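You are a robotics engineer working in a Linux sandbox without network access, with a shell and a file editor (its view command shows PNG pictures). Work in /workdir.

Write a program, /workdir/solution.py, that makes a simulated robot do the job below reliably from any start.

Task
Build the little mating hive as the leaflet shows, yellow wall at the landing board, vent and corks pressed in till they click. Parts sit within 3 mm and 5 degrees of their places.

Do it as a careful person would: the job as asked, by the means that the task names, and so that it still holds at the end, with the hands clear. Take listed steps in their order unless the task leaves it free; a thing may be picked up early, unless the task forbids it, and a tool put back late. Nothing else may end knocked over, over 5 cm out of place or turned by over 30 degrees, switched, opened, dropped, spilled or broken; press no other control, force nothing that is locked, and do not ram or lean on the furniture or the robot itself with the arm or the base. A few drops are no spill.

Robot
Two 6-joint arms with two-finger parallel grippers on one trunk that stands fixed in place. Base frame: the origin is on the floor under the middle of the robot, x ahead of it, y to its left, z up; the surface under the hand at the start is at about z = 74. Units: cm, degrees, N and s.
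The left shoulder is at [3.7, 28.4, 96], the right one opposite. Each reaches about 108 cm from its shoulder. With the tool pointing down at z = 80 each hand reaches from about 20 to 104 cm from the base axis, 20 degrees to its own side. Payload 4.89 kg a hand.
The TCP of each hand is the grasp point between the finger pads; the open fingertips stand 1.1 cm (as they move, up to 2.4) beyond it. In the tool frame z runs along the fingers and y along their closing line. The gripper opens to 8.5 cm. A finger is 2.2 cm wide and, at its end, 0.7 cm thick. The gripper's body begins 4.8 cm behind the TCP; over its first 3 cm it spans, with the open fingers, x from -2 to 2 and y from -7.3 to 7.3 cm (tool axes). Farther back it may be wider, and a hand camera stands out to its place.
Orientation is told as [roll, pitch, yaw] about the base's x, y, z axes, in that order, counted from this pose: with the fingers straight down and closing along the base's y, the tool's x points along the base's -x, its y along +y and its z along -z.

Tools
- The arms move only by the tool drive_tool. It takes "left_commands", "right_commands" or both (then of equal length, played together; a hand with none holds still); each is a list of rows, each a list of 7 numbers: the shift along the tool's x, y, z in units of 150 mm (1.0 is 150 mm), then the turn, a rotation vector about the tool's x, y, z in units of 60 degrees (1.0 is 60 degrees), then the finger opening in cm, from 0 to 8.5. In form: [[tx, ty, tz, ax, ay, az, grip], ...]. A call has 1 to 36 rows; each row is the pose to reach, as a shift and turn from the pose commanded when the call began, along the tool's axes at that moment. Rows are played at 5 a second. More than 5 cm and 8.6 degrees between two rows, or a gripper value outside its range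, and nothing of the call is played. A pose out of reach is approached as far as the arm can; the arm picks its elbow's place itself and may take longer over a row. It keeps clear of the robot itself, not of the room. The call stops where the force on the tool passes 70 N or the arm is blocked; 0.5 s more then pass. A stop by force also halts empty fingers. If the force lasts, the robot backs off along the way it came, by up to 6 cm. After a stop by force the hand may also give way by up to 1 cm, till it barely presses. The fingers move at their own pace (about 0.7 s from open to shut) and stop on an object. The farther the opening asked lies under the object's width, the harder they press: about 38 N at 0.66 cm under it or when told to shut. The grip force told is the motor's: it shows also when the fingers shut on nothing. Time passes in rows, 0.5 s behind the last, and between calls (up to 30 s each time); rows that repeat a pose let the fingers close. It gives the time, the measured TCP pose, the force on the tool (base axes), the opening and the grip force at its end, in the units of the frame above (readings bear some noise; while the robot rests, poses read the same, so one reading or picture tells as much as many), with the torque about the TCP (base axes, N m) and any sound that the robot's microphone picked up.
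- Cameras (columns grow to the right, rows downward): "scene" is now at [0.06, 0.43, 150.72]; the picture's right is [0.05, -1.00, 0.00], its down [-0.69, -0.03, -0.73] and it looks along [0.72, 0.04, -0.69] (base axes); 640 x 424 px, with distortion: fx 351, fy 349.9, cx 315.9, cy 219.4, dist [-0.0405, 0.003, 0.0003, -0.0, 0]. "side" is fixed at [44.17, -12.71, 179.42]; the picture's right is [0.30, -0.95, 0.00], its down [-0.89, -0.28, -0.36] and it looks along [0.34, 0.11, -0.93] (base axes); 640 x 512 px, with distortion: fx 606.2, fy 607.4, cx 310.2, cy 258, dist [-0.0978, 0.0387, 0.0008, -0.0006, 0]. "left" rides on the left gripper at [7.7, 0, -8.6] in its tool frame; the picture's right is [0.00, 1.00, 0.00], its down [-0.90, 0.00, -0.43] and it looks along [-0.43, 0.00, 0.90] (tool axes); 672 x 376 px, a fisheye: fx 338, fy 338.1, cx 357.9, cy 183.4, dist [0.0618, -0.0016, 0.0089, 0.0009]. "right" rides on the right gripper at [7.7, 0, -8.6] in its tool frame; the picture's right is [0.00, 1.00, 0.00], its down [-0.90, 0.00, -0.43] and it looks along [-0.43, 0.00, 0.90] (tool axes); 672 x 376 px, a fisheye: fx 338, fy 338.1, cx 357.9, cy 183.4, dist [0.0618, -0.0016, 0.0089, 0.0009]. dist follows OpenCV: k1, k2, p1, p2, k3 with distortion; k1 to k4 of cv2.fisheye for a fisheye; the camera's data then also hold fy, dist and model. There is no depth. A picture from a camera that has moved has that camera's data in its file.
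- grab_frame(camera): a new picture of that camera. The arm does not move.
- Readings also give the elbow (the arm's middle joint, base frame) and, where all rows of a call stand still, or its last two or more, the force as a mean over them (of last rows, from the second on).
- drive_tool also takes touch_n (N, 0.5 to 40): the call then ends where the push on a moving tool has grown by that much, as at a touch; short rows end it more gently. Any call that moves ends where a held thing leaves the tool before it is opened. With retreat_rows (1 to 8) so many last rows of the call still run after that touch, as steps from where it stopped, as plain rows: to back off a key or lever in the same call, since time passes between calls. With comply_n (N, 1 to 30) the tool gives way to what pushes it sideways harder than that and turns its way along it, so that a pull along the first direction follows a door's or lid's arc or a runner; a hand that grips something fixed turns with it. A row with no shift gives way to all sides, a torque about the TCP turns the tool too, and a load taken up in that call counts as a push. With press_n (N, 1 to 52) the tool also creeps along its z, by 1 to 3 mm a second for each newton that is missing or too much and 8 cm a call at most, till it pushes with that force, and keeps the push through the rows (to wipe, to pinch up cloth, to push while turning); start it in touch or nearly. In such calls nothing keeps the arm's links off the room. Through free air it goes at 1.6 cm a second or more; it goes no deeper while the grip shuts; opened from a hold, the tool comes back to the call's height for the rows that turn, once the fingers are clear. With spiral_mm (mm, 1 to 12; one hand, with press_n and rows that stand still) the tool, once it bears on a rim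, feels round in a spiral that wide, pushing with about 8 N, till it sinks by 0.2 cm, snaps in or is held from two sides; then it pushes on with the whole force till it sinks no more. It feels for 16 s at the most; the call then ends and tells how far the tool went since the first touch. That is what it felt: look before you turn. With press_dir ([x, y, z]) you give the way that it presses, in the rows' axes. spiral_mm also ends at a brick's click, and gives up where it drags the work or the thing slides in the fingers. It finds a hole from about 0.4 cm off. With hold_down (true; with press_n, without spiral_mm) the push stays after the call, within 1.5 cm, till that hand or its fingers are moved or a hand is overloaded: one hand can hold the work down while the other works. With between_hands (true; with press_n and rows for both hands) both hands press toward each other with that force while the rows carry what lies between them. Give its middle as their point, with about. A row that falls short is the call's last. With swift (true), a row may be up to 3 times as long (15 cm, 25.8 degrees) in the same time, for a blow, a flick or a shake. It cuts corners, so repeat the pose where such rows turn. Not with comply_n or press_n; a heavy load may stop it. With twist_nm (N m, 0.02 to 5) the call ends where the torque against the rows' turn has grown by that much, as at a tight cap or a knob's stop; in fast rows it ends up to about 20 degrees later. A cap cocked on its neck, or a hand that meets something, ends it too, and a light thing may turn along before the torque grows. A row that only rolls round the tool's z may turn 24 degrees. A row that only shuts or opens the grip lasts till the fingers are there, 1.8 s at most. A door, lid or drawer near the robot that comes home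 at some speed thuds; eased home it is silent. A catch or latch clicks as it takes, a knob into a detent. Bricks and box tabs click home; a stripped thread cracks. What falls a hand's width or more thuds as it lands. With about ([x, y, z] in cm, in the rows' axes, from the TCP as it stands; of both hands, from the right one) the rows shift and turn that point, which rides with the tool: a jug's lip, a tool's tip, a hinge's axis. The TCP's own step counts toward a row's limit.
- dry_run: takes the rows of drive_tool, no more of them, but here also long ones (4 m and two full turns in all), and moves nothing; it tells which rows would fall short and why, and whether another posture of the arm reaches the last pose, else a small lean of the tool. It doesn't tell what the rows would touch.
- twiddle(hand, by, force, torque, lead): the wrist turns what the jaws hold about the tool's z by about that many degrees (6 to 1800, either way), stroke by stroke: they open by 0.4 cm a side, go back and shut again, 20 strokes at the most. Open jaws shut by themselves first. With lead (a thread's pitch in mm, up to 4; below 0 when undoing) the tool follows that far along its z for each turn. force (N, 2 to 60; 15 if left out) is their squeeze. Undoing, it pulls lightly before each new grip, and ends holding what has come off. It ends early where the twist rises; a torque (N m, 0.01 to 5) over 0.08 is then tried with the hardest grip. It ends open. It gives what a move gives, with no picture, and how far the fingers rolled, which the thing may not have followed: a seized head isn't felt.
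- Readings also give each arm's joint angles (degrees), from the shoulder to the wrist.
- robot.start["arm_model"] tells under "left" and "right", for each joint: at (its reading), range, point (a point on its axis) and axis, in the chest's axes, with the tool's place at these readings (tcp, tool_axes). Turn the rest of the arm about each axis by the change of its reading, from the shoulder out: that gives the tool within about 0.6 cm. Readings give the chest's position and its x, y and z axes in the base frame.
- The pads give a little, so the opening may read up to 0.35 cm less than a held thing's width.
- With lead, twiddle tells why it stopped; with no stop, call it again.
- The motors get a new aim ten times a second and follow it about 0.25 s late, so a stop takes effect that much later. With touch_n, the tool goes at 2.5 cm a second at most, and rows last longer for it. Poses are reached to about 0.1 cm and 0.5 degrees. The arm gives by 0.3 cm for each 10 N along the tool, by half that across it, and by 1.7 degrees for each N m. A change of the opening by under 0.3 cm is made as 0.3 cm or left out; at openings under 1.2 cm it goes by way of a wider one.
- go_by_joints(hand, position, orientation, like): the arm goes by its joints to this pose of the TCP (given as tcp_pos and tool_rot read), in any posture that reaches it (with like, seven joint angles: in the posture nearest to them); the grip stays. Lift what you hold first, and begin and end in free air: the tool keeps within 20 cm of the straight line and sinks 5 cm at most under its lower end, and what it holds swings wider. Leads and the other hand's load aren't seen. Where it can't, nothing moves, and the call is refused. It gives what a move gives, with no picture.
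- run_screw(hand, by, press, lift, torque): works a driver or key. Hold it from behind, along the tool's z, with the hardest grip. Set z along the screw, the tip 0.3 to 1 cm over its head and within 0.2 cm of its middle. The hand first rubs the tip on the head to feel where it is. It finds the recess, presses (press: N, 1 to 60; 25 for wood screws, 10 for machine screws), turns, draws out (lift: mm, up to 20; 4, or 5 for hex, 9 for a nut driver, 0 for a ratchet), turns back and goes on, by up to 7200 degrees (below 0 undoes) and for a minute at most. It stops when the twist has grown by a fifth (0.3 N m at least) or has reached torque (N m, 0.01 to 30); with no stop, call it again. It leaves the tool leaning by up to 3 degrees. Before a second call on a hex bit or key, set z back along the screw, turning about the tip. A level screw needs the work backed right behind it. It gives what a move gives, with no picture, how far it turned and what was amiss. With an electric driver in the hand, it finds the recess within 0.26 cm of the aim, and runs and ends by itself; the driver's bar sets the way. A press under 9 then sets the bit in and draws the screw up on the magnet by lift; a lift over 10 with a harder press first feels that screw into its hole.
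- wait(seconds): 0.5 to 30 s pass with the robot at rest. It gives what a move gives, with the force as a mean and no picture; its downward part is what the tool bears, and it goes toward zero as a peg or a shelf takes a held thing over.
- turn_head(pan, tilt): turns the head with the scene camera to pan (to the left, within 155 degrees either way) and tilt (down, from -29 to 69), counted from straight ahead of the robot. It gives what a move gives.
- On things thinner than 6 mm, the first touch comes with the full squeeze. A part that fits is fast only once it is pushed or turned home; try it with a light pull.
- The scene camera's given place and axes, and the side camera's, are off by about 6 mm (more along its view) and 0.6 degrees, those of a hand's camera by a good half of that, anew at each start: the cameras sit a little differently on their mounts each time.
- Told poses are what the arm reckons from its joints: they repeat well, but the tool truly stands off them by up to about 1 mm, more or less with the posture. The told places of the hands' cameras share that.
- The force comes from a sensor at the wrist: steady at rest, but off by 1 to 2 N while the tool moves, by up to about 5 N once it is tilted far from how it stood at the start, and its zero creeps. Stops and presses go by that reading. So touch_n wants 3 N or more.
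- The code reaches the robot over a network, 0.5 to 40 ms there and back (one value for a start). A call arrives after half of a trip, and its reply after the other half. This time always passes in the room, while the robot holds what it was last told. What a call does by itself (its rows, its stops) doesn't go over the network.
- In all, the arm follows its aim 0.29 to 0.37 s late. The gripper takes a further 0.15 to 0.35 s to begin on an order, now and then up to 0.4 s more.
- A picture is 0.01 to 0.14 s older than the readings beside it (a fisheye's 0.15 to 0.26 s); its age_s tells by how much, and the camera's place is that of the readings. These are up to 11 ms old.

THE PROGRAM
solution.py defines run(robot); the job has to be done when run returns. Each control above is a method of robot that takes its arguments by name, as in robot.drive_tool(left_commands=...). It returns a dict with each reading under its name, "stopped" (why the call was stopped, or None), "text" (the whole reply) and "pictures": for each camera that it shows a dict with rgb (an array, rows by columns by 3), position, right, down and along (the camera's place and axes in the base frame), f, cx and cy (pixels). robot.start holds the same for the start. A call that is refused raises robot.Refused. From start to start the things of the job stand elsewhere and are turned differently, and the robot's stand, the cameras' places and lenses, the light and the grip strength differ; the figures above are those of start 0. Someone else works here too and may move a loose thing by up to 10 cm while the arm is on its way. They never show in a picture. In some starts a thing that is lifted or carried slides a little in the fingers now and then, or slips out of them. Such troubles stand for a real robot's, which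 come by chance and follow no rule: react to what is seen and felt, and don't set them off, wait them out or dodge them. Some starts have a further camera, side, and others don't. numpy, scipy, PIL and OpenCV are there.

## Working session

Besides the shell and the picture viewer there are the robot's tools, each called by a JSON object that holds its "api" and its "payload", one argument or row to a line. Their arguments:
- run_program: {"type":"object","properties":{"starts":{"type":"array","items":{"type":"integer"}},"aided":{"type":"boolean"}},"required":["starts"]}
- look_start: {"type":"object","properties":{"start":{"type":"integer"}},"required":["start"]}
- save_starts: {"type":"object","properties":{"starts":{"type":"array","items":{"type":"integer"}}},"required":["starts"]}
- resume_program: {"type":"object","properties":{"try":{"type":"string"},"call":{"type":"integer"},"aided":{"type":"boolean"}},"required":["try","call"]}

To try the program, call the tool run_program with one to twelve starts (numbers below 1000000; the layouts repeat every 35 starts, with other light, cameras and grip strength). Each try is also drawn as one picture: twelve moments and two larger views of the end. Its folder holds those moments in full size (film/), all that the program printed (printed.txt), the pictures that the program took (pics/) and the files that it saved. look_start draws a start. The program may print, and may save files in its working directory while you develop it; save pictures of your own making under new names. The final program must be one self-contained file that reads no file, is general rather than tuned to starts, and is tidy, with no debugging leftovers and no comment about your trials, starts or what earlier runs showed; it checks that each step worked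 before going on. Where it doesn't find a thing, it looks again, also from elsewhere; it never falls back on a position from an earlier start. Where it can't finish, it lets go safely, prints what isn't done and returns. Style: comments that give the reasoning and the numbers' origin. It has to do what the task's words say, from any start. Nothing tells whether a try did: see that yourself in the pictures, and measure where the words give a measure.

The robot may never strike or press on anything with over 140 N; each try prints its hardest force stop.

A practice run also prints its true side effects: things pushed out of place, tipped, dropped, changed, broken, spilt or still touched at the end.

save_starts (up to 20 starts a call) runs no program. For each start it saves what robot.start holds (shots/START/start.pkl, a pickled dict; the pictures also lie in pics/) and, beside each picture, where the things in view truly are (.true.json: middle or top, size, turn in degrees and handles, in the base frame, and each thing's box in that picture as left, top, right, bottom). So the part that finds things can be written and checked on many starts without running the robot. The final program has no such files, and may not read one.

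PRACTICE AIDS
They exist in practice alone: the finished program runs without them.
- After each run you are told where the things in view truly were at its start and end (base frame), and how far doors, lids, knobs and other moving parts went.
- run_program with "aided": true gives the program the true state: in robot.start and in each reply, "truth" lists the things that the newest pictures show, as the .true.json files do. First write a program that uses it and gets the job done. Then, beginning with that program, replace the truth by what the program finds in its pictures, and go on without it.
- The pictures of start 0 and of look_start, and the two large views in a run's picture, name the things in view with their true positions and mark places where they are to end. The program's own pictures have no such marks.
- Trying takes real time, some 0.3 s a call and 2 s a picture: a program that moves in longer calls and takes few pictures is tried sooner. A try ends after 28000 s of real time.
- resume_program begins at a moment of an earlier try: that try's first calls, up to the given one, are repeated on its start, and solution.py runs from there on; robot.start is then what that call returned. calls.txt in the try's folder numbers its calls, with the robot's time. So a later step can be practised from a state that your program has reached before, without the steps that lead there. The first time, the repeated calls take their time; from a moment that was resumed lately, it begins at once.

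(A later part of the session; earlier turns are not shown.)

```bash
cd /workdir && ls && wc -l src/*.py && ls dev runs | head -100
```

```text
dev
pics
py
runs
shots
solution.py
src
start0
tmp
    16 src/00_head.py
   151 src/10_geometry.py
   168 src/20_parts.py
   188 src/30_arm.py
   161 src/40_vision.py
   172 src/50_finding.py
   103 src/55_space.py
   186 src/60_bench.py
   302 src/70_planning.py
   149 src/75_righting.py
   622 src/80_job.py
  2218 total
dev:
ba.py
build.py
cam.py
dimfit.py
ed.py
errs.py
evalfind.py
evalright.py
evalsight.py
evalsurvey.py
faces.py
lib.py
mont.py
mot0.py
rect.py
rep.py
sim.py
sum.py
trace.py
x_collect.py
x_drop.py
x_reach.py
x_slide.py

runs:
003_start7
004_start0
005_start1
006_start1
007_start1
008_start1
009_start0
009_start1
009_start10
009_start11
009_start2
009_start3
009_start4
009_start5
009_start6
009_start7
009_start8
009_start9
010_start3
011_start3
011_start33
012_start3
012_start33
013_start0
013_start1
013_start10
013_start11
013_start2
013_start3
013_start4
013_start5
013_start6
013_start7
013_start8
013_start9
014_start8
015_start12
015_start13
015_start14
015_start15
015_start16
015_start17
015_start18
015_start19
015_start20
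015_start21
015_start22
015_start23
016_start16
016_start21
016_start24
016_start25
017_start16
017_start21
017_start24
017_start25
018_start26
018_start27
018_start28
018_start29
```

```bash
cd /workdir && cat src/00_head.py src/10_geometry.py src/20_parts.py src/30_arm.py
```

```text
"""Builds the mating hive of the leaflet with two arms and their hand cameras.

Units are cm, degrees and N.  A pose is a 4 x 4 matrix.
"""
import copy
import functools
import itertools
import re

import cv2
import numpy as np
from scipy.linalg import block_diag
from scipy.spatial import KDTree
from scipy.spatial.transform import Rotation

TABLE = 74.0                                # height of the table top, as the task gives it


# ---------------------------------------------------------------- geometry

def frame(x=0., y=0., z=0., yaw=0., pitch=0., roll=0.):
    pose = np.eye(4)
    if yaw or pitch or roll:
        pose[:3, :3] = Rotation.from_euler('xyz', [roll, pitch, yaw], degrees=True).as_matrix()
    pose[:3, 3] = x, y, z
    return pose


def screw(motion):
    """The pose that a shift and a rotation vector (six numbers) stand for."""
    pose = np.eye(4)
    pose[:3, :3] = Rotation.from_rotvec(np.array(motion[3:], float), degrees=True).as_matrix()
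    pose[:3, 3] = motion[:3]
    return pose


def screws(motions):
    poses = np.tile(np.eye(4), (len(motions), 1, 1))
    poses[:, :3, :3], poses[:, :3, 3] = Rotation.from_rotvec(motions[:, 3:], degrees=True).as_matrix(), motions[:, :3]
    return poses


def between(first, second):
    """The shift and rotation vector that lead from one pose to another, in the first one's axes."""
    step = inverse(first) @ second
    return np.r_[step[:3, 3], Rotation.from_matrix(step[:3, :3]).as_rotvec(degrees=True)]


def inverse(pose):
    return np.linalg.inv(pose)


def carry(pose, points):
    return np.asarray(points, float) @ pose[:3, :3].T + pose[:3, 3]


def shifted(pose, shift):
    pose = pose.copy()
    pose[..., :3, 3] += shift
    return pose


def raised(pose, height):
    return shifted(pose, [0, 0, height])


def heading(pose):
    return np.degrees(np.arctan2(pose[..., 1, 0], pose[..., 0, 0]))


def turn_between(first, second):
    """By how much one pose is turned from another about the vertical."""
    swing = second @ inverse(first)
    return np.degrees(np.arctan2(swing[1, 0] - swing[0, 1], swing[0, 0] + swing[1, 1]))


def slid(pose, goal):
    """A pose that is slid and turned on its support, to come as near to a goal as it can."""
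    pose = frame(yaw=turn_between(pose, goal)) @ pose
    pose[:2, 3] = goal[:2, 3]
    return pose


def wrap(angle):
    return (angle + 180) % 360 - 180


def norm(vectors):
    return np.linalg.norm(vectors, axis=-1)


def unit(vectors):
    return vectors / np.maximum(norm(vectors), 1e-9)[..., None]


def dot(first, second):
    return np.sum(first * second, axis=-1)


def box(x0, x1, y0, y1, z0, z1):
    return [[min(x0, x1), min(y0, y1), z0], [max(x0, x1), max(y0, y1), z1]]


def mirrored(x0, x1, y0, y1, z0, z1, xs=(1, -1), ys=(1, -1)):
    return [box(a * x0, a * x1, b * y0, b * y1, z0, z1) for a in xs for b in ys]


def slab(half_x, half_y, z0, z1):
    return box(-half_x, half_x, -half_y, half_y, z0, z1)


def solids(pose, boxes):
    """Boxes of one body as rows of 15 numbers: middle, half sizes and axes, in the pose's parent frame."""
    boxes = np.asarray(boxes, float).reshape(-1, 2, 3)
    return np.hstack([carry(pose, boxes.mean(1)), (boxes[:, 1] - boxes[:, 0]) / 2,
                      np.tile(pose[:3, :3].T.ravel(), (len(boxes), 1))])


def moved(pose, rows):
    """Solids that are given in a pose's frame, in its parent frame."""
    return np.hstack([carry(pose, rows[:, :3]), rows[:, 3:6], (rows[:, 6:].reshape(-1, 3) @ pose[:3, :3].T).reshape(-1, 9)])


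def joined(groups):
    return np.vstack([np.zeros((0, 15)), *groups])


def clearance(first, second, enough=3.0):
    """The least room between two sets of solids (separating axes; below 0 where they overlap)."""
    def spans(rows):
        return np.einsum('ni,nij->nj', rows[:, 3:6], abs(rows[:, 6:].reshape(-1, 3, 3)))

    apart = abs(first[:, None, :3] - second[None, :, :3]) - spans(first)[:, None] - spans(second)[None]
    i, j = np.nonzero(apart.max(2) < enough)
    if not len(i):
        return enough
    a, b = first[i], second[j]
    axes_a, axes_b = a[:, 6:].reshape(-1, 3, 3), b[:, 6:].reshape(-1, 3, 3)
    crossed = np.cross(axes_a[:, :, None], axes_b[:, None]).reshape(-1, 9, 3)
    axes = np.concatenate([axes_a, axes_b, unit(crossed) * (norm(crossed) > 1e-3)[..., None]], 1)
    room = (abs(dot(axes, (a[:, :3] - b[:, :3])[:, None]))
            - dot(abs(axes @ axes_a.transpose(0, 2, 1)), a[:, None, 3:6])
            - dot(abs(axes @ axes_b.transpose(0, 2, 1)), b[:, None, 3:6]))
    room[norm(axes) < 0.5] = -np.inf
    return min(enough, room.max(1).min())


def depths(eye, ways, rows):
    """How far one gets from the eye along each way (unit vectors) before meeting one of the solids."""
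    nearest = np.full(len(ways), 1e4)
    middles = rows[:, :3] - eye
    # Only the ways that meet a solid's bounding ball need the exact test.
    tangents = dot(middles, middles) - dot(rows[:, 3:6], rows[:, 3:6])
    way, row = np.nonzero(ways @ middles.T > np.where(tangents > 0, np.sqrt(abs(tangents)), -np.inf))
    axes = rows[:, 6:].reshape(-1, 3, 3)
    middle, half = np.einsum('nij,nj->ni', axes, middles)[row], rows[row, 3:6]
    speed = np.einsum('nij,nj->ni', axes[row], ways[way]) + 1e-9
    one, other = (middle - half) / speed, (middle + half) / speed
    enter, leave = np.minimum(one, other).max(1), np.maximum(one, other).min(1)
    met = (enter < leave) & (leave > 0)
    np.minimum.at(nearest, way[met], enter[met])
    return nearest


def hidden(eye, points, rows):
    """Which points lie behind one of the solids, seen from the eye."""
    return depths(eye, unit(points - eye), rows) < norm(points - eye)


# ---------------------------------------------------------------- the parts
# All sizes were measured in the hand cameras' pictures.  A part's frame has its origin under
# the middle of its foot, x along its length and z up.  The floor's frame is the hive's: the
# landing board lies at -y and the feeder's rib at +x.

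DECK, RIM, POST_TOP = 1.6, 11.2, 13.8       # tops of the floor plate, the walls and the posts
FRAME_NOTCHES, EXCLUDER_NOTCH = (-8.2, -5.0, -1.8, 1.4), 3.8
ENTRANCE = -3.4                             # x of the entrance, the gate and the vent's hole


class Shape:
    """Boxes and upright discs (x, y, radius, bottom, top), with round holes (x, y, radius, top).

    The edges are sampled once: each sample has a place, a direction and the normals of the two
    faces that meet in it.
    """

    def __init__(self, boxes=(), discs=(), holes=(), rounded=False, spacing=0.3, least=1):
        self.boxes = np.array(list(boxes) + [box(x - r, x + r, y - r, y + r, z0, z1) for x, y, r, z0, z1 in discs])
        cores = [box(x - a * r, x + a * r, y - b * r, y + b * r, z0, z1) for x, y, r, z0, z1 in discs
                 for a, b in ((0.38, 0.92), (0.7, 0.7), (0.92, 0.38))]
        self.opaque = np.array(list(boxes) + cores)
        self.discs, self.holes, self.round = discs, holes, not boxes
        self.low, self.high = self.boxes[:, 0].min(0), self.boxes[:, 1].max(0)
        self.middle, self.radius = (self.low + self.high) / 2, norm(self.high - self.low) / 2
        samples = []
        for corners, way, ends in itertools.product(np.array(boxes, float), range(2 if rounded else 3),
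                                                    itertools.product((0, 1), (0, 1))):
            axes = np.eye(3)[[way, (way + 1) % 3, (way + 2) % 3]]
            start = dot(axes, corners[[0, *ends]]) @ axes
            length = (corners[1] - corners[0])[way]
            for along in np.linspace(0, length, 2 * max(least, int(length / spacing)) + 1)[1::2]:
                samples.append([start + along * axes[0], axes[0], axes[1] * (2 * ends[0] - 1), axes[2] * (2 * ends[1] - 1)])
        rings = [(x, y, r, z, 1, up) for x, y, r, z0, z1 in discs for z, up in ((z0, -1), (z1, 1))]
        for x, y, r, z, outward, up in rings + [(*hole, -1, 1) for hole in holes]:
            for angle in np.linspace(0, 2 * np.pi, 48, endpoint=False):
                spoke = np.array([np.cos(angle), np.sin(angle), 0])
                samples.append([[x, y, z] + r * spoke, [-spoke[1], spoke[0], 0], outward * spoke, [0, 0, up]])
        # A disc's side counts as 24 flat faces; the edge between two of them shows only as an outline.
        for (x, y, r, z0, z1), angle in itertools.product(discs, range(0, 360, 15)):
            spoke, one, other = (frame(yaw=angle + turn)[:3, 0] for turn in (0, -7.5, 7.5))
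            samples += [[[x, y, z] + r * spoke, [0, 0, 1], one, other] for z in np.arange(z0 + 0.2, z1 - 0.15, 0.2)]
        samples = np.array(samples, float)
        place, _, one, other = samples.transpose(1, 0, 2)
        # Where a neighbouring box carries a face on, there is no edge to see.
        self.edges = samples[~np.any([self.contains(place + 0.06 * side)
                                      for side in (one - other, other - one, one + other)], 0)]

    def contains(self, points):
        points = points[..., None, :]
        inside = ((points >= self.opaque[:, 0]) & (points <= self.opaque[:, 1])).all(-1).any(-1)
        for x, y, r, z0, z1 in self.discs:
            inside |= (norm(points[..., 0, :2] - [x, y]) < r) & (points[..., 0, 2] >= z0) & (points[..., 0, 2] <= z1)
        for x, y, r, _ in self.holes:
            inside &= norm(points[..., 0, :2] - [x, y]) > r
        return inside

    def on_table(self, pose):
        """The pose at the height at which the shape touches the table."""
        return raised(pose, TABLE - carry(pose, self.edges[:, 0])[:, 2].min())

    def look_alikes(self):
        """The turns about its middle that leave the shape's outline much the same."""
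        size, middle = self.high - self.low, frame(*self.middle)
        if self.round:
            turns = [frame(yaw=yaw, pitch=pitch) for pitch in range(0, 181, 45) for yaw in range(0, 360, 30 if pitch % 180 else 360)]
        else:
            turns = [turn for turn in (screw([0, 0, 0, *vector]) for vector in Rotation.create_group('O').as_rotvec(degrees=True))
                     if abs(abs(turn[:3, :3]) @ size - size).max() < 0.7]
        return [middle @ turn @ inverse(middle) for turn in turns]

    def plus(self, other, pose):
        """This shape with another one built in, which stands square to it."""
        both = copy.copy(self)
        both.boxes = np.vstack([self.boxes, np.sort(carry(pose, other.boxes), 1)])
        both.opaque = np.vstack([self.opaque, np.sort(carry(pose, other.opaque), 1)])
        edges = other.edges @ pose[:3, :3].T
        edges[:, 0] += pose[:3, 3]
        both.edges = np.vstack([self.edges, edges])
        return both


def long_wall(front):
    """A long wall with notches for the frames and the excluder; the front one has entrance and rails."""
    cuts = [x + side * 0.91 for x in FRAME_NOTCHES for side in (-1, 1)] + [EXCLUDER_NOTCH - 0.36, EXCLUDER_NOTCH + 0.36]
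    teeth = [box(x0, x1, -0.5, 0.5, 8.7, 9.6) for x0, x1 in np.reshape([-9.85, *cuts, 9.85], (-1, 2))]
    if not front:
        return teeth + [slab(9.85, 0.5, 0, 8.7)]
    rails = mirrored(2.3, 3.2, -1.3, -1.0, 0, 4.0, ys=(1,)) + mirrored(2.8, 3.2, -1.0, -0.5, 0, 4.0, ys=(1,))
    return teeth + [slab(9.85, 0.5, 1.3, 8.7), box(-9.85, ENTRANCE - 2, -0.5, 0.5, 0, 1.3),
                    box(ENTRANCE + 2, 9.85, -0.5, 0.5, 0, 1.3), *np.add(rails, [ENTRANCE, 0, 0])]


SHAPES = {
    'floor': Shape([slab(11.6, 6.8, 0.4, DECK), box(-7.6, 0.8, -9.8, -6.8, 0.4, DECK), box(4.4, 4.83, -4, 4, DECK, 2.4),
                    *mirrored(9.95, 11.6, 5.15, 6.8, DECK, POST_TOP), *mirrored(9.35, 9.95, 6.25, 6.8, DECK, POST_TOP),
                    *mirrored(11.05, 11.6, 4.55, 5.15, DECK, POST_TOP), *mirrored(9.35, 9.95, 4.55, 5.15, DECK, POST_TOP)],
                   holes=[(ENTRANCE, 0, 1.52, DECK)]),
    'vent': Shape(discs=[(0, 0, 1.45, 0, 0.6), (0, 0, 2.0, 0.6, 0.9), (0, 0, 0.8, 0.9, 2.0)]),
    'end wall': Shape([slab(5.05, 0.5, 0, 9.6)], least=10),
    'yellow wall': Shape(long_wall(True)),
    'white wall': Shape(long_wall(False)),
    'gate': Shape([box(-2.7, 2.7, -0.2, 0.2, 0.9, 5.6), *mirrored(1.2, 2.7, -0.2, 0.2, 0, 0.9, ys=(1,))], spacing=0.15),
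    'feeder': Shape([*mirrored(-4.4, 4.4, 2.15, 2.4, 0, 8.8, xs=(1,)), *mirrored(4.15, 4.4, -2.15, 2.15, 0, 8.8, ys=(1,)),
                     slab(4.15, 0.5, 0.3, 9.4)], rounded=True),
    'excluder': Shape([slab(5.1, 0.3, 0, 8.6), slab(6.2, 0.3, 8.6, 9.5)]),
    'frame': Shape([slab(6.2, 0.85, 7.5, 8.4), *mirrored(4.2, 4.9, -0.8, 0.8, 0, 7.5, ys=(1,)), slab(4.2, 0.2, 0, 7.5)]),
    'crown board': Shape([slab(9.25, 6.2, 0, 0.7), *mirrored(9.25, 11.0, -4.45, 4.45, 0, 0.7, ys=(1,)), slab(0.8, 4.5, 0.7, 2.2)],
                         holes=[(-5, 0, 1.2, 0.7), (5, 0, 1.2, 0.7)]),
    'cork': Shape(discs=[(0, 0, 1.15, 0, 0.6), (0, 0, 1.5, 0.6, 2.0)]),
    'roof': Shape([slab(12.45, 7.65, 0, 3.75), slab(3.95, 0.85, 3.75, 5.75)]),
}

# The racks that hold the parts which cannot stand alone.  Each begins with its plate, which lies on the table.
RACKS = {
    'end wall': [slab(5.0, 2.0, -0.5, 0), *mirrored(0.7, 2.5, 0.6, 1.3, 0, 2.5)],
    **dict.fromkeys(('yellow wall', 'white wall'), [slab(9.3, 2.3, -0.5, 0), *mirrored(7.2, 9.1, 0.6, 1.3, 0, 2.5)]),
    'gate': [slab(3.7, 1.5, -0.4, 0), *mirrored(-3.7, 3.7, 0.25, 1.5, 0, 1.6, xs=(1,))],
    'excluder': [slab(6.6, 2.0, -0.7, -0.2), *mirrored(5.3, 6.6, -1.6, 1.6, -0.2, 8.6, ys=(1,)),
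                 *mirrored(5.3, 6.6, 0.4, 1.6, 8.6, 9.4)],
    'frame': [slab(6.6, 1.8, -1.8, -1.3), *mirrored(5.3, 6.6, -1.8, 1.8, -1.3, 7.5, ys=(1,))],
}

# The leaflet's steps from 2 on: each part with its place in the hive.
STEPS = [('vent', frame(ENTRANCE, 0, DECK - 0.6)),
         ('end wall', frame(10.5, 0, DECK, 90)), ('end wall', frame(-10.5, 0, DECK, 90)),
         ('white wall', frame(0, 5.7, DECK)), ('yellow wall', frame(0, -5.7, DECK)),
         ('gate', frame(ENTRANCE, -6.45, DECK)), ('feeder', frame(7.4, 0, DECK, 90)),
         ('excluder', frame(EXCLUDER_NOTCH, 0, RIM - 9.5, 90)),
         *[('frame', frame(x, 0, RIM - 8.4, 90)) for x in FRAME_NOTCHES],
         ('crown board', frame(0, 0, RIM)), ('cork', frame(5, 0, RIM + 0.1)), ('cork', frame(-5, 0, RIM + 0.1)),
         ('roof', frame(0, 0, POST_TOP - 3.0))]

# The heights of a part's foot at which it may catch on its way down: post tops, rim, rails, notches, rib, holes.
ENTRIES = {
    'vent': (DECK,), 'end wall': (POST_TOP,), 'white wall': (POST_TOP,), 'yellow wall': (POST_TOP,),
    'gate': (DECK + 4.0,), 'feeder': (POST_TOP, RIM, 2.4), 'excluder': (RIM, RIM - 8.6), 'frame': (RIM, RIM - 7.5),
    'crown board': (POST_TOP,), 'cork': (RIM + 0.7,), 'roof': (POST_TOP,),
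}


class Part:
    """A part and where it is.  While an arm holds it, its pose is the one in that arm's tool frame."""

    def __init__(self, name, pose, shape=None, arm=None):
        self.name, self.pose, self.arm = name, pose, arm
        self.shape = shape or SHAPES[name]
        self.support = self.hits = 0.0      # the share and the number of its edge samples that the last fit found
        self.home = pose                    # where it stood before it was last taken
        self.grip, self.clicked = None, False

    def seen_from(self, view):
        return view.tools[self.arm] @ self.pose if self.arm else self.pose

    def solids(self):
        return solids(self.pose, self.shape.boxes)

    def middle(self):
        return carry(self.pose, self.shape.middle)

    def fallen(self):
        return not self.arm and self.pose[2, 2] < 0.999

    def merit(self):
        """Ranks guesses at a pose: a high share of edges found counts for more, the more edges there were to find."""
        return self.support * self.hits ** 0.5


# ---------------------------------------------------------------- arm and hand

DOWN = np.diag([-1., 1., -1., 1.])          # the tool's axes with roll, pitch and yaw at zero
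EYE = np.array([7.7, 0., -8.6])             # the hand camera in the tool frame
SHOULDER = np.array([6., 42., 96.])         # where the left arm's first two axes cross (arm_model)
WRIST_TO_TCP, WRIST_LINK, WRIST_OFFSET = 24.2, 10.0, 12.7      # from arm_model
STRETCH = 81.4                              # upper arm and forearm make 81.7; the elbow keeps a bend
TWIST = 168.0                               # the last joint ends at 175


def tool(x, y, z, yaw=0., tilt=0.):
    """A tool pose.  A positive tilt points the fingers away from the camera's side."""
    return frame(x, y, z, yaw, -tilt) @ DOWN


def fingertip(gap):
    """How far the tips stand beyond the TCP: they swing on 5.9 cm links, from 2.4 shut to 1.1 open."""
    return np.sqrt(5.9 ** 2 - (gap / 2 - 0.5) ** 2) - 3.47


def finger_boxes(gap):
    """Pads, finger backs and links in the tool frame, measured in pictures of the other hand."""
    inner, tip = gap / 2, fingertip(gap)
    both = dict(xs=(1,), ys=(1, -1))
    return (mirrored(-1.1, 1.1, inner, inner + 0.65, tip - 3.75, tip, **both)
            + mirrored(-0.8, 0.8, inner + 0.65, inner + 1.25, tip - 3.75, tip - 0.65, **both)
            + mirrored(-1.35, 1.35, inner + 0.1, inner + 3.0, tip - 5.5, tip - 3.5, **both))


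def hand_boxes(gap):
    """The whole hand: fingers, linkage, palm, body, the plug on one side and the camera on the other."""
    return finger_boxes(gap) + [
        *mirrored(-1.9, 1.9, gap / 2, 6.0 + 0.15 * gap, -8.0, fingertip(gap) - 5.2, xs=(1,)),
        slab(2.0, 6.0 + 0.15 * gap, -10.0, -4.8), slab(3.8, 4.2, -24.0, -9.5),
        box(-5.6, -3.0, -2.0, 2.0, -12.0, -7.9), box(6.2, 9.9, -4.5, 4.5, -12.5, -8.0)]


def posture(side, poses):
    """Inverse kinematics as far as planning needs it, for one pose or many.

    Gives the distance that upper arm and forearm span, the last joint's angle, the middle of
    the wrist and the horizontal axis that the shoulder, elbow and first wrist joint share.
    """
    sign = 1 if side == 'left' else -1
    along = poses[..., :3, 2]
    wrist = poses[..., :3, 3] - WRIST_TO_TCP * along
    out = wrist - SHOULDER * [1, sign, 1]
    azimuth = np.arctan2(out[..., 1], out[..., 0]) + sign * np.arcsin(
        WRIST_OFFSET / np.maximum(norm(out[..., :2]), WRIST_OFFSET))
    axis = np.stack([-np.sin(azimuth), np.cos(azimuth), 0 * azimuth], -1)
    link = unit(np.cross(along, axis))
    stretch = norm(out - WRIST_LINK * link + sign * WRIST_OFFSET * axis)
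    back = -poses[..., :3, 0]
    twist = np.degrees(np.arctan2(dot(back, np.cross(link, along)), dot(back, link)))
    return stretch, twist, wrist - WRIST_LINK * link, sign * axis


def spare_reach(side, poses):
    """By how many cm the arm could reach farther; below 0 where a pose is out of its range."""
    stretch, twist, _, axis = posture(side, poses)
    # The wrist loses a degree of freedom where the tool points along the elbow's axis.
    return np.min([STRETCH - stretch, TWIST - abs(twist), 50 * (0.92 - abs(dot(axis, poses[..., :3, 2])))], 0)


def arm_solids(side, pose, gap):
    """The hand and the wrist's housings (12 cm thick), which come low when the tool tilts outward."""
    _, _, wrist, axis = posture(side, pose)
    housing = frame(*wrist, yaw=np.degrees(np.arctan2(axis[1], axis[0])))
    return joined([solids(pose, hand_boxes(gap)), solids(housing, [box(-6, 18, -6, 6, -6, 6)])])


def blend(first, second, turn, count):
    """Poses along a straight line, turning about the vertical by the given angle on the way."""
    start, end = Rotation.from_matrix(first[:3, :3]), Rotation.from_matrix(second[:3, :3])
    rest = (start.inv() * Rotation.from_euler('z', -turn, degrees=True) * end).as_rotvec()
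    share = np.linspace(0, 1, count + 1)[1:, None]
    poses = np.tile(np.eye(4), (count, 1, 1))
    poses[:, :3, :3] = (Rotation.from_euler('z', share * turn, degrees=True) * start
                        * Rotation.from_rotvec(share * rest)).as_matrix()
    poses[:, :3, 3] = first[:3, 3] + share * (second[:3, 3] - first[:3, 3])
    return poses


def line(side, first, second, step=4.5):
    """Rows from one pose to another, turning the way round that the last joint allows."""
    def bearing(pose):
        _, twist, _, axis = posture(side, pose)
        forward = np.degrees(np.arctan2(axis[1], axis[0])) - (90 if side == 'left' else -90)
        return wrap(forward) + twist

    turn = turn_between(first, second)
    turn += 360 * round((bearing(second) - bearing(first) - turn) / 360)
    lean = norm(between(frame(yaw=turn) @ first, second)[3:])
    count = max(norm(second[:3, 3] - first[:3, 3]) / step, np.hypot(turn, 1.5 * lean) / 7.5)
    return list(blend(first, second, turn, int(count) + 1))


class Trouble(Exception):
    """A step did not go as it should."""


class Arm:
    """One arm: keeps the pose it was told to take, as the rows of a call count from there."""

    def __init__(self, robot, side):
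        self.robot, self.side = robot, side
        self.holding = 0.0                  # the width of what the fingers hold
        self.heard = set()
        self.note(robot.start)
        self.aim = self.pose
        self.opening = min(8.5, self.gap)
        self.mount = np.zeros(6)            # how the camera sits off its told place
        self.cast = None                    # the table's hue in this camera

    def note(self, reply):
        roll, pitch, yaw = reply[self.side + '_tool_rot']
        self.pose = frame(*reply[self.side + '_tcp_pos'], yaw, pitch, roll) @ DOWN
        self.force = np.array(reply.get(self.side + '_mean force', reply[self.side + '_contact_force']), float)
        self.torque = np.array(reply[self.side + '_wrist_torque'], float)
        self.gap = reply[self.side + '_finger_gap']
        self.stopped = reply['stopped']
        self.heard.update(re.findall(r'\w+', ' '.join(re.findall(r'heard: (.*)', reply['text']))))

    def play(self, poses, opening=None, **options):
        """Runs through the poses.  True if nothing stopped the arm on the way."""
        if opening is not None:
            self.opening = float(np.clip(opening, 0, 8.5))
        while poses:
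            rows = []
            for pose in poses[:36]:
                rows.append(between(self.aim, pose))
                if norm(rows[-1][3:]) > 130:                    # a rotation vector wraps at 180
                    break
            commands = [[*map(float, row[:3] / 15), *map(float, row[3:] / 60), self.opening] for row in rows]
            try:
                self.note(self.robot.drive_tool(**{self.side + '_commands': commands}, **options))
            except self.robot.Refused as refusal:
                raise Trouble('a move of the %s arm was refused: %s' % (self.side, refusal)) from refusal
            ended = self.stopped or 'press_n' in options
            self.aim, poses = (self.pose, []) if ended else (poses[len(rows) - 1], poses[len(rows):])
            if self.holding and (self.gap < self.holding - 0.35 or 'left the tool' in (self.stopped or '')):
                self.holding = 0.0
                raise Trouble('the part slipped out of the %s hand' % self.side)
        return not self.stopped

    def move(self, pose, opening=None, step=4.5, rest=1, **options):
        return self.play(line(self.side, self.aim, pose, step) + [pose] * rest, opening, **options)

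    def recount(self):
        """In free air the arm stands within 0.1 cm and 0.5 degrees of its aim.  If not, a stop or a press has shifted the aim."""
        error = between(self.aim, self.pose)
        lost = norm(error[:3]) > 0.13 or norm(error[3:]) > 0.6
        if lost:
            self.aim = self.pose
        return lost

    def sweep(self, poses, opening=None):
        """A move through free air, which nothing should stop.  It ends at rest, so that a picture can follow."""
        goal = poses[-1]
        for _ in range(3):
            if not self.play(poses + [goal] * 4, opening):
                break
            self.recount()
            if norm(between(goal, self.aim)[:3]) < 0.7:
                return
            poses = line(self.side, self.aim, goal, 2.0)
        raise Trouble('the %s arm did not arrive: %s' % (self.side, self.stopped))

    def rise(self, height):
        self.sweep(line(self.side, self.aim, raised(self.aim, height), 2.0))

    def line_up(self, pose):
        """A short, exact move in free air."""
        for _ in range(2):
            if not self.move(pose, step=2.0, rest=2) or not self.recount():
                break

    def grasp(self, width):
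        """Shuts the fingers.  True if they stop at that width; the pads give by up to 0.35 cm."""
        self.play([self.aim], 0)
        self.holding = self.gap if -0.4 < self.gap - width < 0.25 else 0.0
        return self.holding > 0

    def release(self, opening):
        self.holding = 0.0
        self.play([self.aim], opening)
```

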